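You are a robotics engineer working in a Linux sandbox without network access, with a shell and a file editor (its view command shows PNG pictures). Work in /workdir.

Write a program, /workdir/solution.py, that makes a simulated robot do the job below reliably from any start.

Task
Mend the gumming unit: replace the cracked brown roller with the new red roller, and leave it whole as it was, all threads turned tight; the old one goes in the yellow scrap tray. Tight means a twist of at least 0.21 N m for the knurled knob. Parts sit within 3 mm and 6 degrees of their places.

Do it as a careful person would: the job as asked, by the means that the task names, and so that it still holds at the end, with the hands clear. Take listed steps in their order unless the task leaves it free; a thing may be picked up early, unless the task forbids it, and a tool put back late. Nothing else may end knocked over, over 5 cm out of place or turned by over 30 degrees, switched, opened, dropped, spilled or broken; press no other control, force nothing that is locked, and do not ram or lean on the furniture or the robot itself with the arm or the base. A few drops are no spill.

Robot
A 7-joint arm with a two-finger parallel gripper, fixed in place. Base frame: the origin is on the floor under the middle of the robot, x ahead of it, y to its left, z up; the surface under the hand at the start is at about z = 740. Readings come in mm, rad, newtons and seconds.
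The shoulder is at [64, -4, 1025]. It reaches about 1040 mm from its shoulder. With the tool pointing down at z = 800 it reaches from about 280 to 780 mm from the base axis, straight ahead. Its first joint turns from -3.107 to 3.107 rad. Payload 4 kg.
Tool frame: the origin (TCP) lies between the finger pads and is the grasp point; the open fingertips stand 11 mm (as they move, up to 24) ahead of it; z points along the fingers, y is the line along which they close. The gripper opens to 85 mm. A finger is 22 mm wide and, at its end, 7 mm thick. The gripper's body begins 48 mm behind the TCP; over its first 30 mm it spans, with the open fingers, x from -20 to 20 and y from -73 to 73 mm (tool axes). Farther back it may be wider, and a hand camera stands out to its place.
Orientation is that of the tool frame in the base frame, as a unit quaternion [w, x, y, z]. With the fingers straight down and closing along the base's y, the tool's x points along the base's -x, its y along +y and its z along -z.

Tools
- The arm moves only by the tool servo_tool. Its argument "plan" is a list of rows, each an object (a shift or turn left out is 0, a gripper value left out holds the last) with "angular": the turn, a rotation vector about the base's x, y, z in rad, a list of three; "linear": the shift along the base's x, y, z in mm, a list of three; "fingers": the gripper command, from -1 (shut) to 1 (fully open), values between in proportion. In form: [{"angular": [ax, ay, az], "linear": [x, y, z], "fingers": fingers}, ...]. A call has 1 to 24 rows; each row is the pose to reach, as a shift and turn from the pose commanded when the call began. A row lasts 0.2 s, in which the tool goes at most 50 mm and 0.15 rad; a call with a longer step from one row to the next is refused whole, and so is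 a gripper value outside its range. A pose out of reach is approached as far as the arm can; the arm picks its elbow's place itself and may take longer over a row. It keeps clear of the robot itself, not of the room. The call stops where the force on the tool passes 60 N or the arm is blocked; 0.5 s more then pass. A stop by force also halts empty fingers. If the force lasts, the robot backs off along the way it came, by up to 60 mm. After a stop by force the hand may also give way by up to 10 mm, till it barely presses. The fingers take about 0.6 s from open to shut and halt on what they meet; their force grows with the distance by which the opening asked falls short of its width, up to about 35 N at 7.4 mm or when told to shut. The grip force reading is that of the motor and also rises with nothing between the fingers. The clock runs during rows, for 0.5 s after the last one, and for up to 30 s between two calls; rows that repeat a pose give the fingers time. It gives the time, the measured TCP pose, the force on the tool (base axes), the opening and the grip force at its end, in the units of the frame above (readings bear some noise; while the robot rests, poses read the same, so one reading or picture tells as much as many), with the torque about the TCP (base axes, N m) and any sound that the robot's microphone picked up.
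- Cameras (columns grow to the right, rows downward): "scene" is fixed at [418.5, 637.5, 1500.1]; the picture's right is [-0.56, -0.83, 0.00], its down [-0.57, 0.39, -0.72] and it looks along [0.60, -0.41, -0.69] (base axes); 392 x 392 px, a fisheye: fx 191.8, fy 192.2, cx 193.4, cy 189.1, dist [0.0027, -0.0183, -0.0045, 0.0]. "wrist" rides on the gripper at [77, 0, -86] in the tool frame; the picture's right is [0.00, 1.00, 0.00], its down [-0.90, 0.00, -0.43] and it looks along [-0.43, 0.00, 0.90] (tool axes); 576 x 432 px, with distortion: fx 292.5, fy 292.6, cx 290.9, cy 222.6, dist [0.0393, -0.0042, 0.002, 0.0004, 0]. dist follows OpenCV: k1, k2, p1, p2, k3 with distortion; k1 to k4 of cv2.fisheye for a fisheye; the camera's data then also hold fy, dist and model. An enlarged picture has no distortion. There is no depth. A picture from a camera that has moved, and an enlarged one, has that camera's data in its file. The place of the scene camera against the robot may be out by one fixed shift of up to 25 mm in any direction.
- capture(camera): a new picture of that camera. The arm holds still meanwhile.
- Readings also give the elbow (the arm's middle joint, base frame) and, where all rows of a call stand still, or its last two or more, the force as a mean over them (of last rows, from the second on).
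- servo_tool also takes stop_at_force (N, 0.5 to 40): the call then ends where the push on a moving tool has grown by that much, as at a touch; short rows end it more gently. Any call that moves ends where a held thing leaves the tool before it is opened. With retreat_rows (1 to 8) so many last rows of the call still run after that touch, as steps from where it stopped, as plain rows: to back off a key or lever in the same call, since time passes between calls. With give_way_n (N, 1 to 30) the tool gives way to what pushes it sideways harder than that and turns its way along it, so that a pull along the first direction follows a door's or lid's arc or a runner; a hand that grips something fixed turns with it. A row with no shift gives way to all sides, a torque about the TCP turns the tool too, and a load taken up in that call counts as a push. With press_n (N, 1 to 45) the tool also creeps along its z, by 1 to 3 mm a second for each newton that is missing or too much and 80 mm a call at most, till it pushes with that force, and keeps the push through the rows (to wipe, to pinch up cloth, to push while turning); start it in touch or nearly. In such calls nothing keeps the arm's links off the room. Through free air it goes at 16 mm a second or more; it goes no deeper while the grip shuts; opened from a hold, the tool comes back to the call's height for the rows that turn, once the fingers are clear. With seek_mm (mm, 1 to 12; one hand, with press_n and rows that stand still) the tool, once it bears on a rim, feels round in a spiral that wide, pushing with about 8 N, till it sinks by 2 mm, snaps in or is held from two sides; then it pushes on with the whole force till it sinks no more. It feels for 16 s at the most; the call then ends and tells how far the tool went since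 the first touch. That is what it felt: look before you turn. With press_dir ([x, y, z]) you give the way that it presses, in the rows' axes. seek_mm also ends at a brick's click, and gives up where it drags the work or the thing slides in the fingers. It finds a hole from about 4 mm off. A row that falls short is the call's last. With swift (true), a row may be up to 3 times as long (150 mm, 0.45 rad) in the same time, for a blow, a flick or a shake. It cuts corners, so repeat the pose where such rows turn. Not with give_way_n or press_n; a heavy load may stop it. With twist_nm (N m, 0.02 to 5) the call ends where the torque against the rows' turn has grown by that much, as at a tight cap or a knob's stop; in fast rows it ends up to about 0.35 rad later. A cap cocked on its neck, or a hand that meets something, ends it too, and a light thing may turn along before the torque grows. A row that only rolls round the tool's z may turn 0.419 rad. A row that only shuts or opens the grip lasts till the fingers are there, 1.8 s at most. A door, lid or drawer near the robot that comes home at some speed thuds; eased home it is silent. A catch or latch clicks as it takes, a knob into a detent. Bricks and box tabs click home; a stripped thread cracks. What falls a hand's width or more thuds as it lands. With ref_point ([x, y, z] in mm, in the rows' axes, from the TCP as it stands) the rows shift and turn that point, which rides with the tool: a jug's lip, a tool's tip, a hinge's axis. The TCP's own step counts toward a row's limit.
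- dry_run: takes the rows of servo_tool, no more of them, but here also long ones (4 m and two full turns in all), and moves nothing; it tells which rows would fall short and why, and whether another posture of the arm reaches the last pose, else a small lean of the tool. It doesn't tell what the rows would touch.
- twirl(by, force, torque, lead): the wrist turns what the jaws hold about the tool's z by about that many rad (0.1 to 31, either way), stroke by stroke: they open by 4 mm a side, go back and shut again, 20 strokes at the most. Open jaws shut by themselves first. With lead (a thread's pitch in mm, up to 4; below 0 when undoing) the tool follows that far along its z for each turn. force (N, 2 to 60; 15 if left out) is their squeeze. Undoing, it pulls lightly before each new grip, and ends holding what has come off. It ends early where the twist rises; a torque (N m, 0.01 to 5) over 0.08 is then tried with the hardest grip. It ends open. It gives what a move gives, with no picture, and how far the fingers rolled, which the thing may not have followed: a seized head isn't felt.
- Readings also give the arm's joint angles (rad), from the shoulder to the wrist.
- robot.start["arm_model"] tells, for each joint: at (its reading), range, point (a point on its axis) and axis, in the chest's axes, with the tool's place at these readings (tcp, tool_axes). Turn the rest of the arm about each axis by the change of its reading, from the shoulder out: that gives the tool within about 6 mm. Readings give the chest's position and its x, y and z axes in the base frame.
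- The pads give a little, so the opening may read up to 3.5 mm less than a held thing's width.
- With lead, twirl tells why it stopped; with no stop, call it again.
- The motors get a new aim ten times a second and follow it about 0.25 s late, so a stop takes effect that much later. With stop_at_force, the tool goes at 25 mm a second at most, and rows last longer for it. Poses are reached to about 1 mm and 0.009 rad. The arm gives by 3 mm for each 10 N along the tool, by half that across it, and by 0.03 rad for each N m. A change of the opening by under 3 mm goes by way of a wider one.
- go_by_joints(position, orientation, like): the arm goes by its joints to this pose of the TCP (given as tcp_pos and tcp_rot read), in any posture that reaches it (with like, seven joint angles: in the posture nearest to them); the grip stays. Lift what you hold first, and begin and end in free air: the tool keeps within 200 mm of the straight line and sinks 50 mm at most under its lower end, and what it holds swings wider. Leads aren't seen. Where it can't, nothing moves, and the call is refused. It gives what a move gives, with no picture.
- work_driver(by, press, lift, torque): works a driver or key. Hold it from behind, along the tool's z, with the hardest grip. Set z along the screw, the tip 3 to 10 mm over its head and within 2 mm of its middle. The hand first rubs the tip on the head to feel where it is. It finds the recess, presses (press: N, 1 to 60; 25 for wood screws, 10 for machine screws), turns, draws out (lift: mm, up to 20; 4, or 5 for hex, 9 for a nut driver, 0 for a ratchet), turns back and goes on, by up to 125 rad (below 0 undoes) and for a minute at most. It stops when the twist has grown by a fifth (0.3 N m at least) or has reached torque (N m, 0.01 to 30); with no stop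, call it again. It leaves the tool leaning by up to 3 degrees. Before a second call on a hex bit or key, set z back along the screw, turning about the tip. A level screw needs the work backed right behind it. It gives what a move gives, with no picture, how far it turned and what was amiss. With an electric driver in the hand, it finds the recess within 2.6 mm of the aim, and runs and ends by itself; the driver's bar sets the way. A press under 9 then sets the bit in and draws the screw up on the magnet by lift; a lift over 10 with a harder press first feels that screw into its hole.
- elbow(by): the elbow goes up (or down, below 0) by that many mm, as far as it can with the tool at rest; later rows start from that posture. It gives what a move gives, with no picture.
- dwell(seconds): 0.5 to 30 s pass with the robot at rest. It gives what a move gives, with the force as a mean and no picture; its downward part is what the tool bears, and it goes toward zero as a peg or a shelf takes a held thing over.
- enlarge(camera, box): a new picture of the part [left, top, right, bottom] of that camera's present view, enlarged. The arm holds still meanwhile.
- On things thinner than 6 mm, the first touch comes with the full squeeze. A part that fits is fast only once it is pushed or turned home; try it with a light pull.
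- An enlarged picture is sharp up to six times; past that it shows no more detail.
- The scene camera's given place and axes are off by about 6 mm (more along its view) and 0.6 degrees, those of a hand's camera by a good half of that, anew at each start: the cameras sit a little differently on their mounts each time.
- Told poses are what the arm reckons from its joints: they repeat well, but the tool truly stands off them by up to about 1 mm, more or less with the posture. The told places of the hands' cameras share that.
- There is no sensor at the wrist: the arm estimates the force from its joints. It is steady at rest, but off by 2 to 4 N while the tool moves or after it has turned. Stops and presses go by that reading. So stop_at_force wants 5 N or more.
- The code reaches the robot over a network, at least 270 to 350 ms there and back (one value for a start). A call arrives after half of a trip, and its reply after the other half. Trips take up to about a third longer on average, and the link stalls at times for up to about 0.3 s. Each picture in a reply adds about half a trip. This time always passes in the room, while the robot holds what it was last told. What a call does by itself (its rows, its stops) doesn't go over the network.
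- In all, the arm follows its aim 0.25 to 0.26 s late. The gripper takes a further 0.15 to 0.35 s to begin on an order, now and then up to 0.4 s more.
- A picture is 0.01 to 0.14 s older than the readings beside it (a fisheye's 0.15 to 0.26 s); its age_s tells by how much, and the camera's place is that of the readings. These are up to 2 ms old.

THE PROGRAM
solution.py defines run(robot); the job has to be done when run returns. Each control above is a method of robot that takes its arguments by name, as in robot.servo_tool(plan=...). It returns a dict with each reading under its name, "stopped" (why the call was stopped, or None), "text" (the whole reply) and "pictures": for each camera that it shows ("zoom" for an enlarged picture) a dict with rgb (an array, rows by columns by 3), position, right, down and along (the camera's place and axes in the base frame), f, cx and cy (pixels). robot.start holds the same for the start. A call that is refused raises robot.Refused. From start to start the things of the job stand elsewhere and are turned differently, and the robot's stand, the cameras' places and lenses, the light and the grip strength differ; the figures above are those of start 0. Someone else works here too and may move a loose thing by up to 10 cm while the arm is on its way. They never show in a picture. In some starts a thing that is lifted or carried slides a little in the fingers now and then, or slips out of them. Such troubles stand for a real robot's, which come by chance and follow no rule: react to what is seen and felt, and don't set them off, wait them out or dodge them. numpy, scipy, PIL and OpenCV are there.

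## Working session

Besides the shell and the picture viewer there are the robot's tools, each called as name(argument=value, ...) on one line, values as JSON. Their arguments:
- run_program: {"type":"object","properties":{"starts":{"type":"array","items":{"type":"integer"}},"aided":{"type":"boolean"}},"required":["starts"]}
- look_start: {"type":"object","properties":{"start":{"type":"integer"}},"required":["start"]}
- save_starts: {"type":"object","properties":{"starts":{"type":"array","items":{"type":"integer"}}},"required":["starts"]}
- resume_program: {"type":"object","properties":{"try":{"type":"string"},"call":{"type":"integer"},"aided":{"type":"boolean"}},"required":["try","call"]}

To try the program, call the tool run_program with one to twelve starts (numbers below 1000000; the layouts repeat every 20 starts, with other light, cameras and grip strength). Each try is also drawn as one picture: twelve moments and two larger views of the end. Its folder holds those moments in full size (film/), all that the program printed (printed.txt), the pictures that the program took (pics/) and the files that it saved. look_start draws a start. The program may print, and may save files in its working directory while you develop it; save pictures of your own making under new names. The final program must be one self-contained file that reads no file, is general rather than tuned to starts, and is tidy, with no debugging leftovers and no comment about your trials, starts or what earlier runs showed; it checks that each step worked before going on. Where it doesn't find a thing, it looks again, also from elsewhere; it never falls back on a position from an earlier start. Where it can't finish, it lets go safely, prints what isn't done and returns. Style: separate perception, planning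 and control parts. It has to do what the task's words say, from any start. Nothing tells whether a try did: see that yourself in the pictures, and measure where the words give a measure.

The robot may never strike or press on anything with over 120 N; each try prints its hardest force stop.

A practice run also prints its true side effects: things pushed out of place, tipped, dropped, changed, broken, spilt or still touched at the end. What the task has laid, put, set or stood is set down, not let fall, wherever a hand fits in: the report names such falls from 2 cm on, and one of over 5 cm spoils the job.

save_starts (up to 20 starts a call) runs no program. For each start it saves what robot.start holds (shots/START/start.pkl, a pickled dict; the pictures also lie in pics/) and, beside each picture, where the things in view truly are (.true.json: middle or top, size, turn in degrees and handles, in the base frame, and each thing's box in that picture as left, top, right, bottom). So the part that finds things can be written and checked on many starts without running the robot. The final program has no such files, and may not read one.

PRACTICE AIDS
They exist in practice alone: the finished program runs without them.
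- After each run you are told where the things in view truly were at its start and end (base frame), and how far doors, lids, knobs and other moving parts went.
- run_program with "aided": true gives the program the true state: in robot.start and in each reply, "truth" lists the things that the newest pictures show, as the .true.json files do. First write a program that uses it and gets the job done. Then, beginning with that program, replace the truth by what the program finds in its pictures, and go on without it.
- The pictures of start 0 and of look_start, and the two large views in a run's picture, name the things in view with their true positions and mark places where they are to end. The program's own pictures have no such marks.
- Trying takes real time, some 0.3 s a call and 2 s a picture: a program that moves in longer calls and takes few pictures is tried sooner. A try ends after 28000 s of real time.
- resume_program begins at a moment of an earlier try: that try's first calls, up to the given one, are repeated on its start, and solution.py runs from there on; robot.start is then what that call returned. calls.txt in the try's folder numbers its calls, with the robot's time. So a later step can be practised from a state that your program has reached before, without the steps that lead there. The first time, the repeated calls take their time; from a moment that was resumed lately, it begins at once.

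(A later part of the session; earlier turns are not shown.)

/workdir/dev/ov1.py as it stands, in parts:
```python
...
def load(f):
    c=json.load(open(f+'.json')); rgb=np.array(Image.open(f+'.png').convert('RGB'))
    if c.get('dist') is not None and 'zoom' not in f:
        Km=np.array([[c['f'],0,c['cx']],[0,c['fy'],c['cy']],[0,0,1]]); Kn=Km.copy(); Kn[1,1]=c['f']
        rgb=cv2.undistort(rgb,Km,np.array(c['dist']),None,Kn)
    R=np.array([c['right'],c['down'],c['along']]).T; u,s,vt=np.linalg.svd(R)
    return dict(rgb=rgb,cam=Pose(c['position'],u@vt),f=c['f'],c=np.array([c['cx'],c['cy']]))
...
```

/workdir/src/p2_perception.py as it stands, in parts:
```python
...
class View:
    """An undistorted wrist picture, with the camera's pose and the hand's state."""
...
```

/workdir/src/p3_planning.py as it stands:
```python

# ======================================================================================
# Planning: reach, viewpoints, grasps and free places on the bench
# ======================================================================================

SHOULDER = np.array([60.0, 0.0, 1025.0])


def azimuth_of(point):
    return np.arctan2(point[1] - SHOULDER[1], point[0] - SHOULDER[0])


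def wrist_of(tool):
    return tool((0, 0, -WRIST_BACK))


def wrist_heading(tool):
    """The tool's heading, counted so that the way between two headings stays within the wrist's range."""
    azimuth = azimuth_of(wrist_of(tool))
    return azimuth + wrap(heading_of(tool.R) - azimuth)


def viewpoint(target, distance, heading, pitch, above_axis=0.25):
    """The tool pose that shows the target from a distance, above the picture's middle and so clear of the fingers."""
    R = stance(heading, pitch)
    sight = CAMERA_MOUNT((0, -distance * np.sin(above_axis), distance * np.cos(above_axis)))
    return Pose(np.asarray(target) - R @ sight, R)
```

```bash
cd /workdir; cat src/p2_perception.py src/p4_control.py dev/c1.py
```

```text
# ======================================================================================
# Perception: coarse finding by colour, then fitting the parts' edges to the pictures
# ======================================================================================

PICTURE_SIZE = np.array([576, 432])


class View:
    """An undistorted wrist picture, with the camera's pose and the hand's state."""

    def __init__(self, picture, tool, opening, mount_error):
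        u, _, vt = np.linalg.svd(np.array([picture["right"], picture["down"], picture["along"]]).T)
        self.told = Pose(picture["position"], u @ vt)
        self.camera = self.told @ mount_error
        self.focal, self.centre = picture["f"], np.array([picture["cx"], picture["cy"]])
        self.rgb, self.tool, self.opening = np.asarray(picture["rgb"]), tool, opening
        self.size = np.array(self.rgb.shape[1::-1])
        self.smooth = cv2.GaussianBlur(self.rgb.astype(np.float32), (0, 0), 1.0)

    def project(self, points, camera=None):
        local = (camera or self.camera).local(points)
        return self.centre + self.focal * local[..., :2] / np.maximum(local[..., 2:], 1.0)

    def shows(self, points, screens=()):
        """Which points are in the picture, and hidden neither by the fingers nor by the screens."""
        pixels = self.project(points)
        shown = ((pixels > 3) & (pixels < self.size - 4)).all(axis=1) & (self.camera.local(points)[:, 2] > 20)
        for body in [Body(fingers(self.opening), self.tool), *screens]:
            shown[shown] = ~body.hides(self.camera.p, points[shown])
        return shown

    def is_well_exposed(self):
        grey = self.rgb.mean(axis=2)
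        return np.mean(grey > 250) < 0.45 and np.percentile(grey, 95) > 50


class TopView:
    """A picture laid flat on a level plane, so that sizes can be read from it."""

    CELL = 2.0

    def __init__(self, view, z, screens=(), half=520.0):
        axis = view.camera.R[:, 2]
        self.origin = (view.camera.p + axis * (z - view.camera.p[2]) / axis[2])[:2] - half
        self.z = z
        steps = np.arange(0, 2 * half, self.CELL)
        grid = np.dstack([*np.meshgrid(self.origin[0] + steps, self.origin[1] + steps), np.full((len(steps),) * 2, z)])
        pixels = view.project(grid).astype(np.float32)
        self.rgb = cv2.remap(view.smooth, pixels[..., 0], pixels[..., 1], cv2.INTER_LINEAR)
        coarse = grid[1::2, 1::2]
        shown = view.shows(coarse.reshape(-1, 3), screens).reshape(coarse.shape[:2])
        self.shown = ndimage.binary_erosion(np.kron(shown, np.ones((2, 2), bool)), iterations=2)

    def cells(self, points):
        index = np.round((np.asarray(points)[..., :2] - self.origin) / self.CELL).astype(int)
        index = np.clip(index, 0, len(self.shown) - 1)
        return index[..., 1], index[..., 0]

    def bench_colour(self):
        r, g, b = np.moveaxis(self.rgb, 2, 0)
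        green = self.shown & (g > 1.06 * r) & (g > b)
        return np.median(self.rgb[green if green.sum() > 500 else self.shown], axis=0)

    def mask(self, colour):
        r, g, b = np.moveaxis(self.rgb + 1, 2, 0)
        if colour in ("black", "cream", "bench"):
            relative = (self.rgb + 1) / (self.bench_colour() + 1)
            level = relative.mean(axis=2)
            tint = np.abs(np.log(relative / level[..., None])).max(axis=2)
        tests = {
            "blue": lambda: (b > 1.55 * r) & (b > 1.15 * g) & (b > 45),
            "red": lambda: (r > 1.7 * g) & (r > 1.7 * b) & (g - b < 0.17 * (r - b)) & (r > 45),
            "brown": lambda: (r > 1.2 * g) & (r > 1.5 * b) & (g - b > 0.15 * (r - b)) & (r > 30),
            "yellow": lambda: (r > 1.9 * b) & (g - b > 0.6 * (r - b)) & (r > 0.95 * g) & (r > 60),
            "black": lambda: (relative[..., 1] < 0.62) & (relative[..., 1] < 0.97 * level) | (level < 0.35),
            "cream": lambda: (relative[..., 0] > 1.2) & (relative[..., 0] > 1.08 * relative[..., 1]) & (b > 0.7 * r),
            "bench": lambda: (tint < 0.075) & (level > 0.5) & (level < 1.5),
        }
        return tests[colour]() & self.shown

    def blobs(self, colour, length, width):
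        """Level poses (x along the long side) of the patches of a colour whose size is within the limits."""
        mask = ndimage.binary_opening(ndimage.binary_closing(self.mask(colour), iterations=2), iterations=2)
        contours, _ = cv2.findContours(mask.astype(np.uint8), cv2.RETR_EXTERNAL, cv2.CHAIN_APPROX_NONE)
        found = []
        for contour in sorted(contours, key=cv2.contourArea, reverse=True):
            middle, sides, angle = cv2.minAreaRect(contour)
            long, short = (max(sides) + 1) * self.CELL, (min(sides) + 1) * self.CELL
            if length[0] <= long <= length[1] and width[0] <= short <= width[1]:
                yaw = np.radians(angle + (90 if sides[1] > sides[0] else 0))
                found.append(Pose.level([*(self.origin + np.array(middle) * self.CELL), self.z], yaw))
        return found


class EdgeSamples:
    """The visible edge points of some bodies in one view, and the picture's edges near each of them."""

    STEP = 0.5

    def __init__(self, view, bodies, screens, limit=900):
        self.view = view
        eye = view.camera.p
        depth = np.clip(np.linalg.norm(bodies[0].pose.p - eye), 90, None)
        found = [body.edges(eye, np.clip(7 * depth / view.focal, 1.0, 2.9)) for body in bodies]
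        points, directions = (np.vstack(column) for column in zip(*found))
        keep = np.flatnonzero(view.shows(points, [*bodies, *screens]))
        keep = keep[np.linspace(0, len(keep) - 1, min(limit, len(keep))).astype(int)]
        self.points, self.pixels = points[keep], view.project(points[keep])
        along = view.project(self.points + 0.1 * directions[keep]) - self.pixels
        self.along = along / (np.linalg.norm(along, axis=1, keepdims=True) + 1e-9)
        self.normals = self.along[:, ::-1] * (-1, 1)
        self.scale = view.focal / np.median(view.camera.local(self.points)[:, 2]) if len(keep) else 1.0

    def slopes(self, pivot):
        """Pixels across each edge per unit of the body's six freedoms and of the camera's six."""
        columns = []
        sizes = np.tile([0.1] * 3 + [1e-3] * 3, 2)
        for step in np.diag(sizes):
            moved = self.view.project(pivot.nudged(step[:6])(pivot.local(self.points)), self.view.camera.nudged(step[6:]))
            columns.append(((moved - self.pixels) * self.normals).sum(axis=1))
        return np.array(columns).T / sizes

    def peaks(self, reach):
        """Offsets across each edge within reach pixels, and how clear an edge the picture has there (0 to 1)."""
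        offsets = np.arange(-np.ceil(reach) - 1, np.ceil(reach) + 1.1, self.STEP)
        profile = 0
        for slide in (-2, 0, 2):
            at = (self.pixels + slide * self.along)[:, None] + offsets[:, None] * self.normals[:, None]
            at = at.astype(np.float32)
            profile = profile + cv2.remap(self.view.smooth, at[..., 0], at[..., 1], cv2.INTER_LINEAR,
                                          borderMode=cv2.BORDER_REPLICATE) / 3
        slope = np.linalg.norm(profile[:, 2:] - profile[:, :-2], axis=2)
        before, here, after = slope[:, :-2], slope[:, 1:-1], slope[:, 2:]
        fine = 0.5 * self.STEP * (after - before) / np.maximum(2 * here - before - after, 1e-6)
        is_peak = (here > before) & (here >= after)
        return offsets[2:-2] + fine * is_peak, is_peak * np.clip((here - 2.5) / 6, 0, 1)

    def nearest(self, reach):
        offsets, clarity = self.peaks(reach)
        merit = clarity * np.exp(-2 * (offsets / reach) ** 2)
        best = np.arange(len(merit)), merit.argmax(axis=1)
        return offsets[best], clarity[best]

    def support(self):
        """The share of the points that lie on an edge in the picture."""
        if len(self.points) < 25:
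            return 0.0
        offsets, clarity = self.nearest(3)
        return float(np.mean((clarity > 0.15) & (np.abs(offsets) < max(1.2, 0.3 * self.scale))))


@dataclass
class Fit:
    pose: Pose
    support: float
    mount_shift: Pose


def fit_edges(views, model, guess, spread, screens=(), mount_spread=(0,) * 6):
    """The pose near the guess at which the model (bodies placed about that pose) matches the views best.

    spread tells how far off the guess may be, along and about its own axes; 0 holds a freedom fixed.
    With mount_spread, the camera's place on the hand is corrected too.
    """
    spread = np.r_[spread, mount_spread].astype(float)
    cameras = [view.camera for view in views]

    def sample(x):
        pose = guess.nudged((x * spread)[:6])
        for view, camera in zip(views, cameras):
            view.camera = camera.nudged((x * spread)[6:])
        bodies = [Body(body.solids, pose @ body.pose) for body in model]
        found = [EdgeSamples(view, bodies, screens) for view in views]
        return pose, [(edges, edges.slopes(pose) * spread) for edges in found if len(edges.points) >= 25]

    def doubt(samples):
        return max(np.percentile(np.linalg.norm(slopes, axis=1), 80) / edges.scale for edges, slopes in samples)

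    def best_trials(samples, width):
        trials = np.random.default_rng(0).uniform(-1, 1, (1500, 12)) * (spread > 0)
        trials[0], trials[1:300] = 0, trials[1:300] / 3
        score = np.zeros(len(trials))
        for edges, slopes in samples:
            _, clarity = edges.peaks(1.5 * width * edges.scale + 2)
            blur = max(1.0, width * edges.scale / 8) / edges.STEP
            near = np.minimum(ndimage.gaussian_filter1d(clarity, blur, axis=1) * blur * 2.5, 1)
            index = np.round(trials @ slopes.T / edges.STEP).astype(int) + near.shape[1] // 2
            score += near[np.arange(len(near)), np.clip(index, 0, near.shape[1] - 1)].mean(axis=1)
        chosen = []
        for trial in trials[np.argsort(-score)[:60]]:
            if all(np.abs(trial - other).max() > 0.5 for other in chosen):
                chosen.append(trial)
        return chosen[:3]

    def refine(x, width):
        for reach in np.geomspace(max(width / 2.5, 0.8), 0.6, 5):
            _, samples = sample(x)
            if not samples:
                return x, 0.0
            rows = []
            for edges, slopes in samples:
                pixels = max(2.0, reach * edges.scale)
                offsets, clarity = edges.nearest(pixels)
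                noise = (0.4 + 0.1 * edges.scale) * np.sqrt(max(1, len(offsets) / 100))
                rows.append(np.c_[slopes, offsets, clarity / noise ** 2, np.full(len(offsets), pixels / 3)])
            rows = np.vstack(rows)
            slopes, (offsets, weight, tolerance) = rows[:, :12], rows[:, 12:].T
            step = np.zeros(12)
            for _ in range(6):
                weighted = slopes.T * (weight / (1 + ((offsets - slopes @ step) / tolerance) ** 2))
                step = np.linalg.solve(weighted @ slopes + np.eye(12), weighted @ offsets - x)
            x = x + step
        return x, np.mean([edges.support() for edges, _ in sample(x)[1]] or 0.0)

    best, support = np.zeros(12), 0.0
    _, first = sample(best)
    if first:
        width = doubt(first)
        best, support = max((refine(trial, width) for trial in best_trials(first, width)), key=lambda r: r[1])
    for view, camera in zip(views, cameras):
        view.camera = camera
    return Fit(guess.nudged((best * spread)[:6]), support, Pose().nudged((best * spread)[6:]))


# ======================================================================================
# Control: moving the arm and taking pictures
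# ======================================================================================

class Trouble(Exception):
    """A step did not work."""


class Arm:
    """Absolute moves on top of the robot's relative ones."""

    def __init__(self, robot):
        self.robot, self.reading = robot, robot.start
        self.aim, self.aim_samples = self.pose, 1

    @property
    def pose(self):
        w, x, y, z = self.reading["tcp_rot"]
        return Pose(self.reading["tcp_pos"], Rotation.from_quat([x, y, z, w]).as_matrix())

    @property
    def opening(self):
        return self.reading["gripper_width"]

    def forget_aim(self):
        self.aim, self.aim_samples = self.pose, 1

    def servo(self, steps, **options):
        """Runs steps of (shift, turn, opening or None) from the present aim; tells whether they ran to the end."""
        plan = [{"linear": [float(v) for v in shift], "angular": [float(v) for v in angle]} for shift, angle, _ in steps]
        for row, (_, _, opening) in zip(plan, steps):
            if opening is not None:
                row["fingers"] = float(np.clip(opening / 42.5 - 1, -1, 1))
        self.reading = self.robot.servo_tool(plan=plan, **options)
        shift, angle, _ = steps[-1]
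        goal = Pose(self.aim.p + shift, turn(angle) @ self.aim.R)
        stopped = self.reading["stopped"]
        if stopped and "row's line" in stopped and np.linalg.norm(shift) > 0 and np.linalg.norm(angle) < 0.02:
            line = shift / np.linalg.norm(shift)
            self.aim = self.aim.shifted(line * ((self.pose.p - self.aim.p) @ line))
        elif stopped or np.linalg.norm(goal.p - self.pose.p) > 5 or \
                np.linalg.norm(turn_vector(goal.R @ self.pose.R.T)) > 0.04:
            self.forget_aim()
        else:
            self.aim = goal
            return True
        return False

    def move(self, goal, step=45.0, opening=None, **options):
        """A straight move, turning the way round that the wrist allows; tells whether it arrived."""
        start = self.aim
        swing = wrist_heading(goal) - wrist_heading(start)
        lean = turn_vector(turn(-UP * swing) @ goal.R @ start.R.T)
        turning = abs(swing) + np.linalg.norm(lean)
        count = int(np.ceil(max(np.linalg.norm(goal.p - start.p) / step, turning / 0.14, 1)))
        path = [Pose(start.p + t * (goal.p - start.p), turn(UP * swing * t) @ turn(lean * t) @ start.R)
                for t in np.linspace(0, 1, count + 1)[1:]]
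        rows = 20 if turning > 2.8 else 24
        for first in range(0, count, rows):
            steps = [(pose.p - self.aim.p, turn_vector(pose.R @ self.aim.R.T), opening)
                     for pose in path[first:first + rows]]
            if not self.servo(steps, **options):
                return False
        return True

    def fly(self, goal, opening=None, step=45.0):
        """A move through free air. There the readings also tell where the aim really is."""
        if not self.move(goal, step, opening):
            raise Trouble(f"the arm did not reach {goal.p.round()}: {self.reading['stopped']}")
        self.aim_samples += 1
        gain = 1 / min(self.aim_samples, 3)
        self.aim = Pose(self.aim.p + gain * (self.pose.p - self.aim.p),
                        turn(gain * turn_vector(self.pose.R @ self.aim.R.T)) @ self.aim.R)

    def feel(self, goal, force, step):
        """A slow move that ends at a touch; gives the distance that was left."""
        self.move(goal, step, stop_at_force=force)
        return float(np.linalg.norm(goal.p - self.aim.p))

    def grip(self, opening):
        self.servo([(np.zeros(3), np.zeros(3), opening)] * 2)
        return self.opening

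    def unwind(self, goal):
        """Goes to the goal with the elbow up and the wrist in the middle of its range."""
        x, y, z, w = Rotation.from_matrix(goal.R).as_quat()
        azimuth = azimuth_of(goal.p)
        like = [azimuth, 0.3, 0.0, 1.5, 0.0, 1.2, wrap(heading_of(goal.R) - azimuth)]
        self.reading = self.robot.go_by_joints(position=[float(v) for v in goal.p],
                                               orientation=[float(v) for v in (w, x, y, z)],
                                               like=[float(v) for v in like])
        self.forget_aim()


class Camera:
    """The wrist camera."""

    def __init__(self, arm):
        self.arm, self.mount_error = arm, Pose()
        lens = arm.robot.start["pictures"]["wrist"]
        self.focal, self.centre = lens["f"], np.array([lens["cx"], lens["cy"]])

    def shoot(self, points=None, margin=0.0):
        """A picture, enlarged to what it shows of the points and a margin round them."""
        low, high = np.zeros(2), PICTURE_SIZE
        if points is not None:
            local = (self.arm.pose @ CAMERA_MOUNT @ self.mount_error).local(points)
            depth = np.maximum(local[:, 2:], 30)
            pixels, rim = self.centre + self.focal * local[:, :2] / depth, self.focal * margin / depth
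            low, high = (np.clip(v, 0, PICTURE_SIZE) for v in ((pixels - rim).min(0), (pixels + rim).max(0)))
            size = PICTURE_SIZE * np.clip(((high - low) / PICTURE_SIZE).max(), 0.22, 1)
            low = np.clip((low + high - size) / 2, 0, PICTURE_SIZE - size)
            high = low + size
        for _ in range(3):
            reply = self.arm.robot.enlarge(camera="wrist", box=[int(round(v)) for v in (*low, *high)])
            view = View(reply["pictures"]["zoom"], self.arm.pose, self.arm.opening, self.mount_error)
            if view.is_well_exposed():
                break
        return view

import pickle
def run(robot):
    arm=Arm(robot); cam=Camera(arm); out=[]
    T={t['name']:t for t in robot.start['truth']}
    b=T['blue roller']; yaw=np.radians(b['yaw']+90)
    U=Pose.level([b['centre'][0],b['centre'][1],740],yaw)
    def shot(tag,pts=None,m=0):
        v=cam.shoot(pts,m); out.append((tag,dict(rgb=v.rgb,position=v.told.p,right=v.told.R[:,0],down=v.told.R[:,1],along=v.told.R[:,2],f=v.focal,cx=v.centre[0],cy=v.centre[1]),v.tool.p,v.tool.R,v.opening))
        print(tag,v.is_well_exposed(),arm.reading['time'],arm.reading['joint angles'],(v.told.inverse()@arm.pose@CAMERA_MOUNT).p.round(1),turn_vector((v.told.inverse()@arm.pose@CAMERA_MOUNT).R).round(4))
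    shot('start')
    az=azimuth_of(arm.pose.p)
    arm.fly(arm.pose.at_height(1160))
    arm.unwind(Pose(SHOULDER+[470*np.cos(az),470*np.sin(az),135],stance(az,0.4))); shot('survey0')
    arm.fly(viewpoint(U((-40,0,0)),520,yaw,0.3,0.12)); shot('survey1')
    W=Body(FRAME,U).wire()
    for tag,tg,d,h,p in (('calA',(0,0,80),260,0,0.0),('calB',(0,0,80),260,1.57,0.3),('calC',(0,-105,90),170,0,0.3),('calD',(0,0,80),260,-1.57,0.0),('calE',(0,105,90),170,0,0.0)):
        arm.fly(viewpoint(U(tg),d,yaw+h,p)); shot(tag,W if d>200 else W[np.linalg.norm(U.local(W)[:,:2]-tg[:2],axis=1)<60],12)
    arm.fly(arm.aim.at_height(1050))
    arm.fly(viewpoint(U((-120,-230,0)),450,yaw,0.3,0.12)); shot('survey2')
    arm.fly(viewpoint(U((-120,230,0)),450,yaw,0.3,0.12)); shot('survey3')
    pickle.dump(out,open('views.pkl','wb'))
```

```bash
cd /workdir; cat runs/016_start0/printed.txt | head -30; python3 -c "
import pickle,json
v=pickle.load(open('runs/016_start0/views.pkl','rb'))
for t in v: print(t[0],t[1]['rgb'].shape,t[1]['f'],t[1]['cx'],t[1]['cy'],t[4])
"; ls shots/0 shots/0/*; cat dev/mos.py; python3 -c "
import json,glob
for f in glob.glob('/workdir/shots/0/**/*.true.json',recursive=True): print(f); print(open(f).read()[:3500])
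"
```

```text
start True 0.0 [0.824, 0.169, 0.005, 1.363, -0.002, 1.609, 2.325] [-0.1  0.   1.1] [ 0.0005 -0.0006  0.0007]
survey0 True 9.0 [0.777, 0.087, -0.052, 1.478, 0.01, 1.178, -0.005] [ 0.7 -0.6  0.5] [-0.0016 -0.0006  0.0005]
survey1 True 12.8 [0.234, 0.089, 0.4, 1.464, -0.089, 1.295, 0.168] [-0.  -0.7  0.7] [-0.0005  0.0017  0.001 ]
calA True 15.6 [0.117, 0.489, 0.326, 1.417, -0.162, 1.258, 0.222] [ 0.2 -0.7  0.1] [ 0.0014 -0.      0.002 ]
calB True 19.8 [-0.447, 0.667, -0.126, 1.192, -0.208, 1.395, 1.96] [0.6 0.4 1. ] [ 0.0006 -0.0008  0.0004]
calC True 23.5 [-0.188, 0.41, 0.264, 1.953, -0.442, 0.553, 0.764] [ 0.3 -0.7  0.5] [-0.0013  0.0003  0.0052]
calD True 27.5 [0.459, 0.646, 0.89, 1.333, -0.497, 1.388, -1.152] [-0.4 -0.3  0.8] [ 0.0026 -0.0007  0.003 ]
calE True 31.2 [0.433, 0.56, 0.466, 1.604, -0.279, 1.049, 0.112] [-0.1 -1.3  0.6] [-0.0018 -0.0007  0.0023]
survey2 True 36.5 [-0.182, 0.195, 0.742, 1.606, -0.391, 1.218, 1.011] [ 0.1 -0.6  0.8] [-0.001   0.0011  0.0015]
survey3 True 40.0 [0.525, 0.063, -0.089, 1.716, 0.195, 1.126, -0.675] [-0.  -1.3  0.2] [-0.001   0.004   0.0035]
start (435, 576, 3) 300.5 290.9 224.8 85.2
survey0 (435, 576, 3) 300.5 290.9 224.8 85.2
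survey1 (435, 576, 3) 300.5 290.9 224.8 85.2
calA (435, 576, 3) 539.4 289.7 377.4 85.2
calB (435, 576, 3) 436.2 288.7 327.0 85.2
calC (435, 576, 3) 676.6 273.1 384.8 85.2
calD (435, 576, 3) 450.8 288.0 338.3 85.2
calE (435, 576, 3) 615.7 306.3 410.9 85.2
survey2 (435, 576, 3) 300.5 290.9 224.8 85.2
survey3 (435, 576, 3) 300.5 290.9 224.8 85.2
shots/0/start.pkl

shots/0:
pics
start.pkl

shots/0/pics:
000_scene.json
000_scene.png
000_scene.true.json
000_wrist.json
000_wrist.png
000_wrist.true.json
import sys,numpy as np,cv2
from PIL import Image
out=sys.argv[1]; w=int(sys.argv[2]); fs=sys.argv[3:]
ims=[]
for f in fs:
    i=np.array(Image.open(f).convert('RGB')); c=np.zeros((436,576,3),np.uint8)
    s=min(576/i.shape[1],436/i.shape[0],1) 
    if s<1: i=cv2.resize(i,None,fx=s,fy=s,interpolation=cv2.INTER_AREA)
    c[:i.shape[0],:i.shape[1]]=i[:436,:576]
    cv2.putText(c,'/'.join(f.split('/')[-3:]).replace('pics/',''),(4,14),0,0.45,(255,0,255),1); ims.append(c)
while len(ims)%w: ims.append(np.zeros_like(ims[0]))
Image.fromarray(np.vstack([np.hstack(ims[i:i+w]) for i in range(0,len(ims),w)])).save(out)
/workdir/shots/0/pics/000_wrist.true.json
{"time_s": 0.0, "things": [{"name": "red roller", "centre": [413.0, -92.0, 758.0], "size": [222.0, 36.0, 36.0], "yaw": -79.0, "tilt": 0, "foot_top_z": [740.0, 776.0], "box": [-10, 169, 131, 211]}, {"name": "blue roller", "centre": [580.0, -40.0, 814.0], "size": [222.0, 36.0, 36.0], "yaw": -90.0, "tilt": 0, "foot_top_z": [796.0, 832.0], "box": [34, 283, 134, 306]}, {"name": "bearing keeper", "centre": [580.0, 65.0, 833.0], "size": [16.0, 80.0, 14.0], "yaw": -90.0, "tilt": 0, "foot_top_z": [826.0, 840.0]}, {"name": "bearing keeper", "centre": [580.0, -145.0, 833.0], "size": [16.0, 80.0, 14.0], "yaw": -90.0, "tilt": 0, "foot_top_z": [826.0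, 840.0], "box": [10, 279, 47, 325]}, {"name": "knurled knob", "centre": [553.0, -145.0, 849.0], "size": [28.0, 27.0, 18.0], "yaw": -90.0, "tilt": 0, "foot_top_z": [840.0, 858.0], "box": [-1, 288, 25, 307]}, {"name": "cracked brown roller", "centre": [580.0, -40.0, 778.0], "size": [222.0, 36.0, 36.0], "yaw": -90.0, "tilt": 0, "foot_top_z": [760.0, 796.0], "box": [46, 270, 178, 285]}, {"name": "scrap", "top": [640.0, 300.0, 744.0], "size": [94.0, 264.0], "yaw": -90.0}, {"name": "bench scale tare button", "centre": [19.0, 427.0, 919.0], "handles": [[19.0, 427.0, 921.0]], "moves": "slides", "axis": [0.0, 0.0, -1.0], "now": -0.0, "shut_open": [0.0, 2.0]}]}
/workdir/shots/0/pics/000_scene.true.json
{"time_s": 0.0, "things": [{"name": "red roller", "centre": [413.0, -92.0, 758.0], "size": [222.0, 36.0, 36.0], "yaw": -79.0, "tilt": 0, "foot_top_z": [740.0, 776.0], "box": [301, 223, 319, 255]}, {"name": "blue roller", "centre": [580.0, -40.0, 814.0], "size": [222.0, 36.0, 36.0], "yaw": -90.0, "tilt": 0, "foot_top_z": [796.0, 832.0], "box": [272, 204, 299, 229]}, {"name": "bearing keeper", "centre": [580.0, 65.0, 833.0], "size": [16.0, 80.0, 14.0], "yaw": -90.0, "tilt": 0, "foot_top_z": [826.0, 840.0], "box": [268, 216, 284, 232]}, {"name": "bearing keeper", "centre": [580.0, -145.0, 833.0], "size": [16.0, 80.0, 14.0], "yaw": -90.0, "tilt": 0, "foot_top_z": [826.0, 840.0], "box": [292, 197, 306, 210]}, {"name": "knurled knob", "centre": [553.0, -145.0, 849.0], "size": [28.0, 27.0, 18.0], "yaw": -90.0, "tilt": 0, "foot_top_z": [840.0, 858.0]}, {"name": "cracked brown roller", "centre": [580.0, -40.0, 778.0], "size": [222.0, 36.0, 36.0], "yaw": -90.0, "tilt": 0, "foot_top_z": [760.0, 796.0], "box": [270, 212, 297, 233]}, {"name": "scrap", "top": [640.0, 300.0, 744.0], "size": [94.0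, 264.0], "yaw": -90.0}, {"name": "bench scale tare button", "centre": [19.0, 427.0, 919.0], "handles": [[19.0, 427.0, 921.0]], "moves": "slides", "axis": [0.0, 0.0, -1.0], "now": -0.0, "shut_open": [0.0, 2.0], "box": [313, 363, 324, 373]}]}
```

```bash
cd /workdir; head -12 runs/016_start0/calls.txt | cut -c1-400; ls runs/016_start0/pics | head -8; cat runs/016_start0/pics/*zoom.json | head -40; python3 -c "
import pickle
s=pickle.load(open('shots/0/start.pkl','rb'))
print(s.keys()); print(s['text'][:1500])
print({k:v for k,v in s['pictures']['wrist'].items() if k!='rgb'})
print({k:v for k,v in s['pictures']['scene'].items() if k!='rgb'})
"
```

```text
1 0.2 s enlarge
2 1.3 s servo_tool
3 9.0 s go_by_joints
4 9.3 s enlarge
5 12.8 s servo_tool
6 13.1 s enlarge
7 15.6 s servo_tool
8 15.9 s enlarge
9 19.8 s servo_tool
10 20.1 s enlarge
11 23.5 s servo_tool
12 23.8 s enlarge
000_scene.json
000_scene.png
000_wrist.json
000_wrist.png
001_zoom.json
001_zoom.png
005_zoom.json
005_zoom.png
{"position": [244.5, 282.3, 1229.1], "right": [-0.0029, 1.0, 0.0022], "down": [0.9026, 0.0017, 0.4305], "along": [0.4305, 0.0032, -0.9026], "f": 300.5, "cx": 290.9, "cy": 224.8, "age_s": 0.038}{"position": [404.5, 372.8, 1269.5], "right": [0.7344, -0.6787, 0.0046], "down": [-0.6781, -0.7335, 0.0469], "along": [-0.0284, -0.0375, -0.9989], "f": 300.5, "cx": 290.9, "cy": 224.8, "age_s": 0.052}{"position": [551.2, -39.6, 1261.8], "right": [0.0014, -1.0, -0.0058], "down": [-0.9904, -0.0022, 0.1383], "along": [-0.1383, 0.0056, -0.9904], "f": 300.5, "cx": 290.9, "cy": 224.8, "age_s": 0.048}{"position": [629.3, -41.0, 1076.1], "right": [-0.0002, -1.0, -0.0028], "down": [-0.9048, -0.001, 0.4259], "along": [-0.4259, 0.0027, -0.9048], "f": 539.4, "cx": 289.7, "cy": 377.4, "age_s": 0.051}{"position": [579.5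, -67.4, 1079.5], "right": [1.0, -0.0023, 0.0003], "down": [-0.0023, -0.9896, 0.1436], "along": [0.0, -0.1436, -0.9896], "f": 436.2, "cx": 288.7, "cy": 327.0, "age_s": 0.023}{"position": [561.4, -145.3, 1000.2], "right": [-0.0008, -1.0, -0.0019], "down": [-0.9902, 0.0005, 0.1397], "along": [-0.1397, 0.0021, -0.9902], "f": 676.6, "cx": 273.1, "cy": 384.8, "age_s": 0.042}{"position": [578.9, -89.6, 1075.5], "right": [-1.0, -0.0044, -0.0035], "down": [-0.0055, 0.9017, 0.4324], "along": [0.0013, 0.4324, -0.9017], "f": 450.8, "cx": 288.0, "cy": 338.3, "age_s": 0.034}{"position": [612.6, 64.6, 997.3], "right": [0.0004, -1.0, -0.0004], "down": [-0.901, -0.0005, 0.4338], "along": [-0.4338, 0.0002, -0.901], "f": 615.7, "cx": 306.3, "cy": 410.9, "age_s": 0.043}{"position": [470.8, -268.2, 1190.1], "right": [0.0047, -1.0, 0.0032], "down": [-0.9899, -0.0041, 0.142], "along": [-0.1419, -0.0039, -0.9899], "f": 300.5, "cx": 290.9, "cy": 224.8, "age_s": 0.031}{"position": [470.3, 191.6, 1190.0], "right": [0.0045, -1.0, -0.0022], "down": [-0.9896, -0.0048, 0.1439], "along": [-0.1439, 0.0015, -0.9896], "f": 300.5, "cx": 290.9, "cy": 224.8, "age_s": 0.029}dict_keys(['stopped', 'text', 'time', 'tcp_pos', 'tcp_rot', 'force', 'moment', 'gripper_width', 'grasp_force', 'joint angles', 'elbow', 'chest position', 'chest axes', 'pictures', 'arm_model'])
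time: 0.0
tcp_pos: [322.0, 282.5, 1142.1]
tcp_rot: [0.0, -0.001, 1.0, 0.001]
force: [0.0, 0.0, 0.0]
moment: [0.0, 0.0, 0.0]
gripper_width: 85.2
grasp_force: 0.1
joint angles: [0.824, 0.169, 0.005, 1.363, -0.002, 1.609, 2.325]
elbow: [112.1, 47.9, 1439.9]
chest position: [0.2, 0.1, 1024.8]
chest axes: [[1.0, 0.0004, 0.0], [-0.0004, 1.0, 0.0], [0.0, 0.0, 1.0]]
{'position': array([ 244.6,  282.4, 1229.1]), 'right': array([-0.0027,  1.    ,  0.002 ]), 'down': array([0.9025, 0.0015, 0.4309]), 'along': array([ 0.4309,  0.003 , -0.9025]), 'f': 292.5, 'cx': 290.9, 'cy': 222.6, 'fy': 292.6, 'dist': array([ 0.0393, -0.0042,  0.002 ,  0.0004,  0.    ]), 'model': 'radial', 'age_s': 0.034}
{'position': array([ 418.5,  637.5, 1500.1]), 'right': array([-0.5618, -0.8273,  0.    ]), 'down': array([-0.5718,  0.3883, -0.7227]), 'along': array([ 0.5979, -0.406 , -0.6912]), 'f': 191.8, 'cx': 193.4, 'cy': 189.1, 'fy': 192.2, 'dist': array([ 0.0027, -0.0183, -0.0045,  0.    ]), 'model': 'fisheye', 'age_s': 0.194}
```

```bash
cd /workdir; python3 - <<'E'
import pickle,numpy as np
from PIL import Image
import os
os.makedirs('pics/t',exist_ok=True)
v=pickle.load(open('runs/016_start0/views.pkl','rb'))
for t in v: Image.fromarray(t[1]['rgb']).save(f'pics/t/{t[0]}.png')
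E
python3 dev/mos.py pics/m.png 3 pics/t/{survey0,survey1,calA,calB,calC,calD,calE,survey2,survey3}.png
```

```text
(no output)
```

View /workdir/pics/m.png

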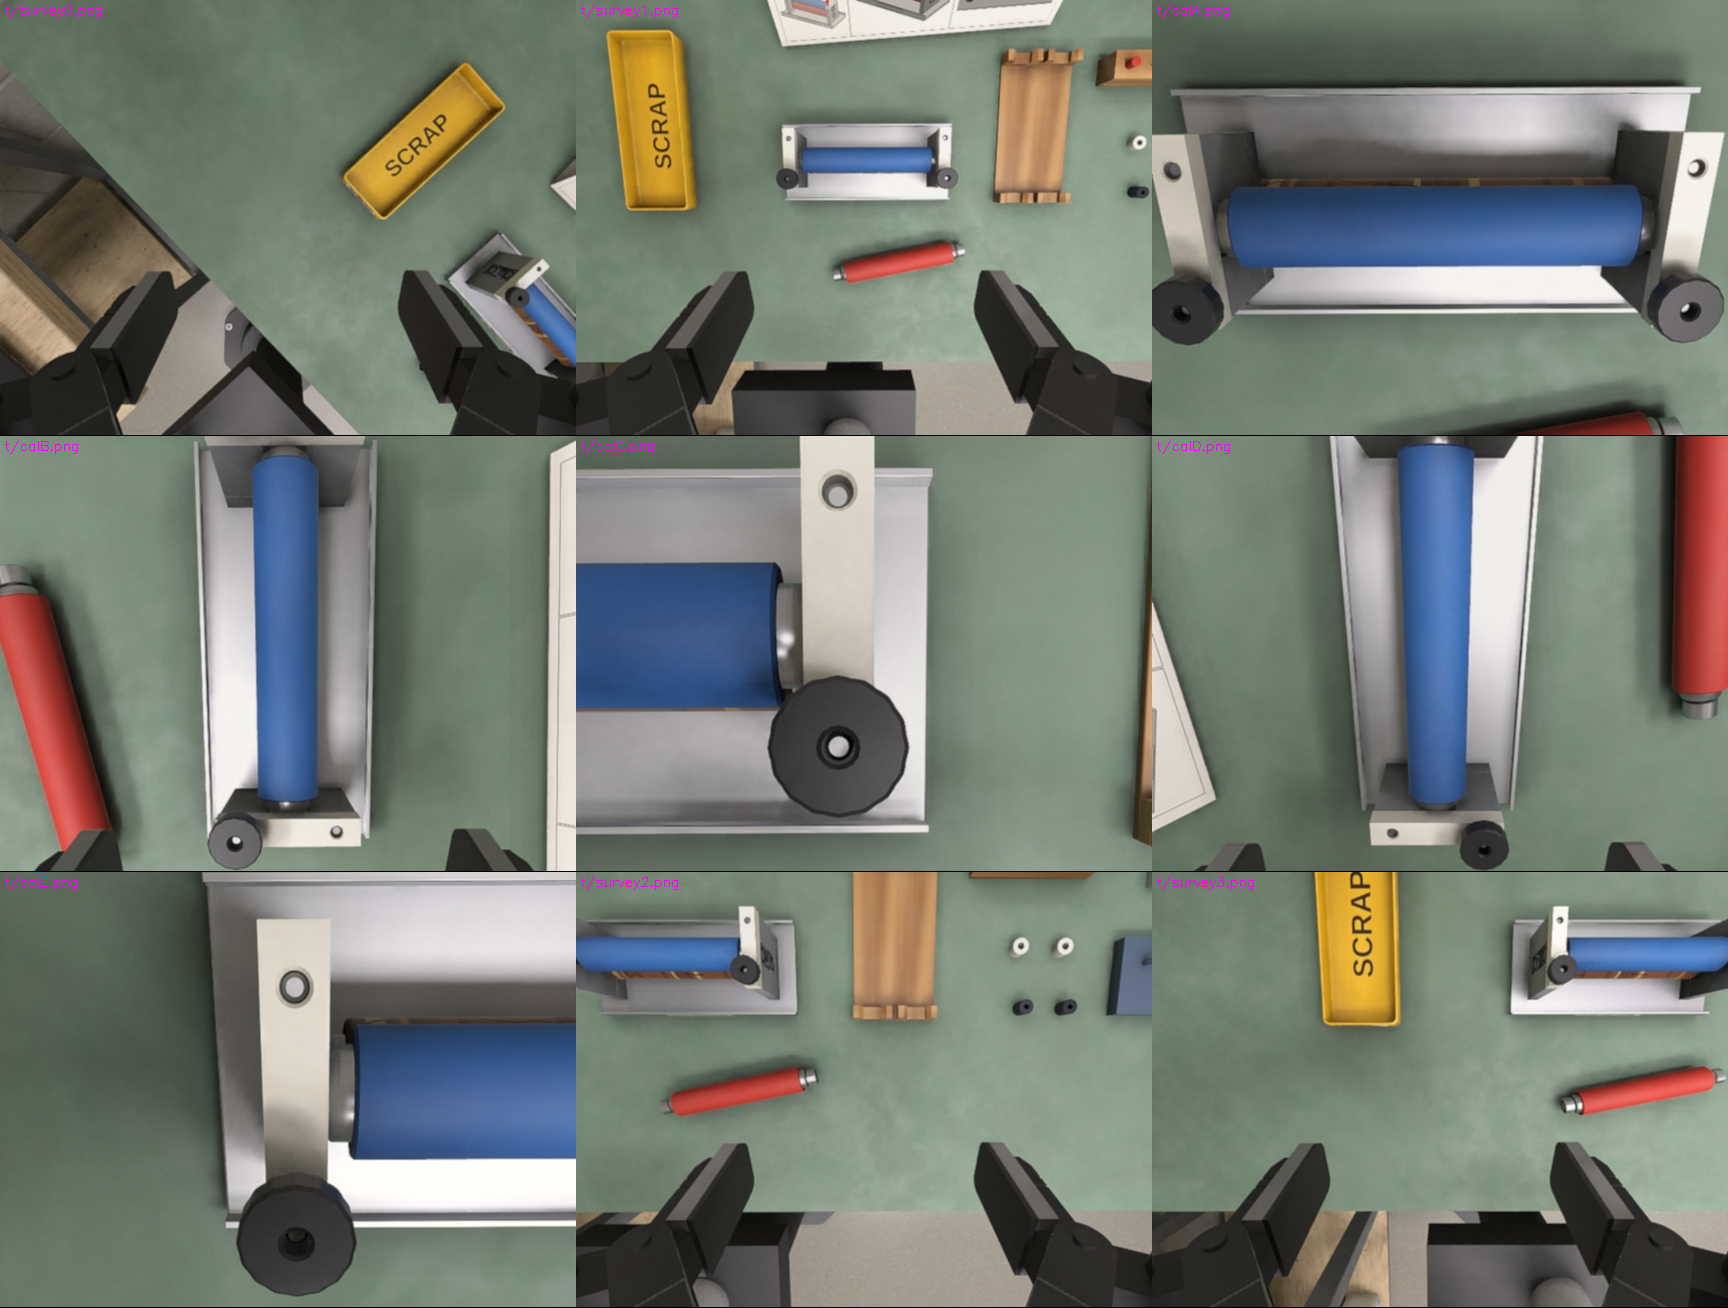

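```bash
cd /workdir; python3 - <<'E'
import re
s=open('src/p4_control.py').read()
s=s.replace("""            reply = self.arm.robot.enlarge(camera="wrist", box=[int(round(v)) for v in (*low, *high)])
            view = View(reply["pictures"]["zoom"], self.arm.pose, self.arm.opening, self.mount_error)
""","""            reply = self.arm.robot.enlarge(camera="wrist", box=[int(round(v)) for v in (*low, *high)])
            if 'tcp_pos' in reply: self.arm.reading = reply
            self.keys = list(reply.keys())
            view = View(reply["pictures"]["zoom"], self.arm.pose, self.arm.opening, self.mount_error)
""")
open('src/p4_control.py','w').write(s)
s=open('dev/c1.py').read()
s=s.replace("        print(tag,v.is_well","        log.append(' '.join(map(str,(tag,v.is_well").replace(".R).round(4))\n",".R).round(4)))))\n").replace("out=[]","out=[]; log=[]")
s+="    open('log.txt','w').write('\\n'.join(log)+str(cam.keys))\n"
s=s.replace("('calB',(0,0,80),260,1.57,0.3)","('calB',(0,0,80),300,1.57,0.3)").replace("('calD',(0,0,80),260,-1.57,0.0)","('calD',(0,0,80),300,-1.57,0.0)")
open('dev/c1.py','w').write(s)
E
cat src/p1_geometry.py src/p2_perception.py src/p3_planning.py src/p4_control.py dev/c1.py > solution.py; python3 -c "import solution"
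```

```text
(no output)
```

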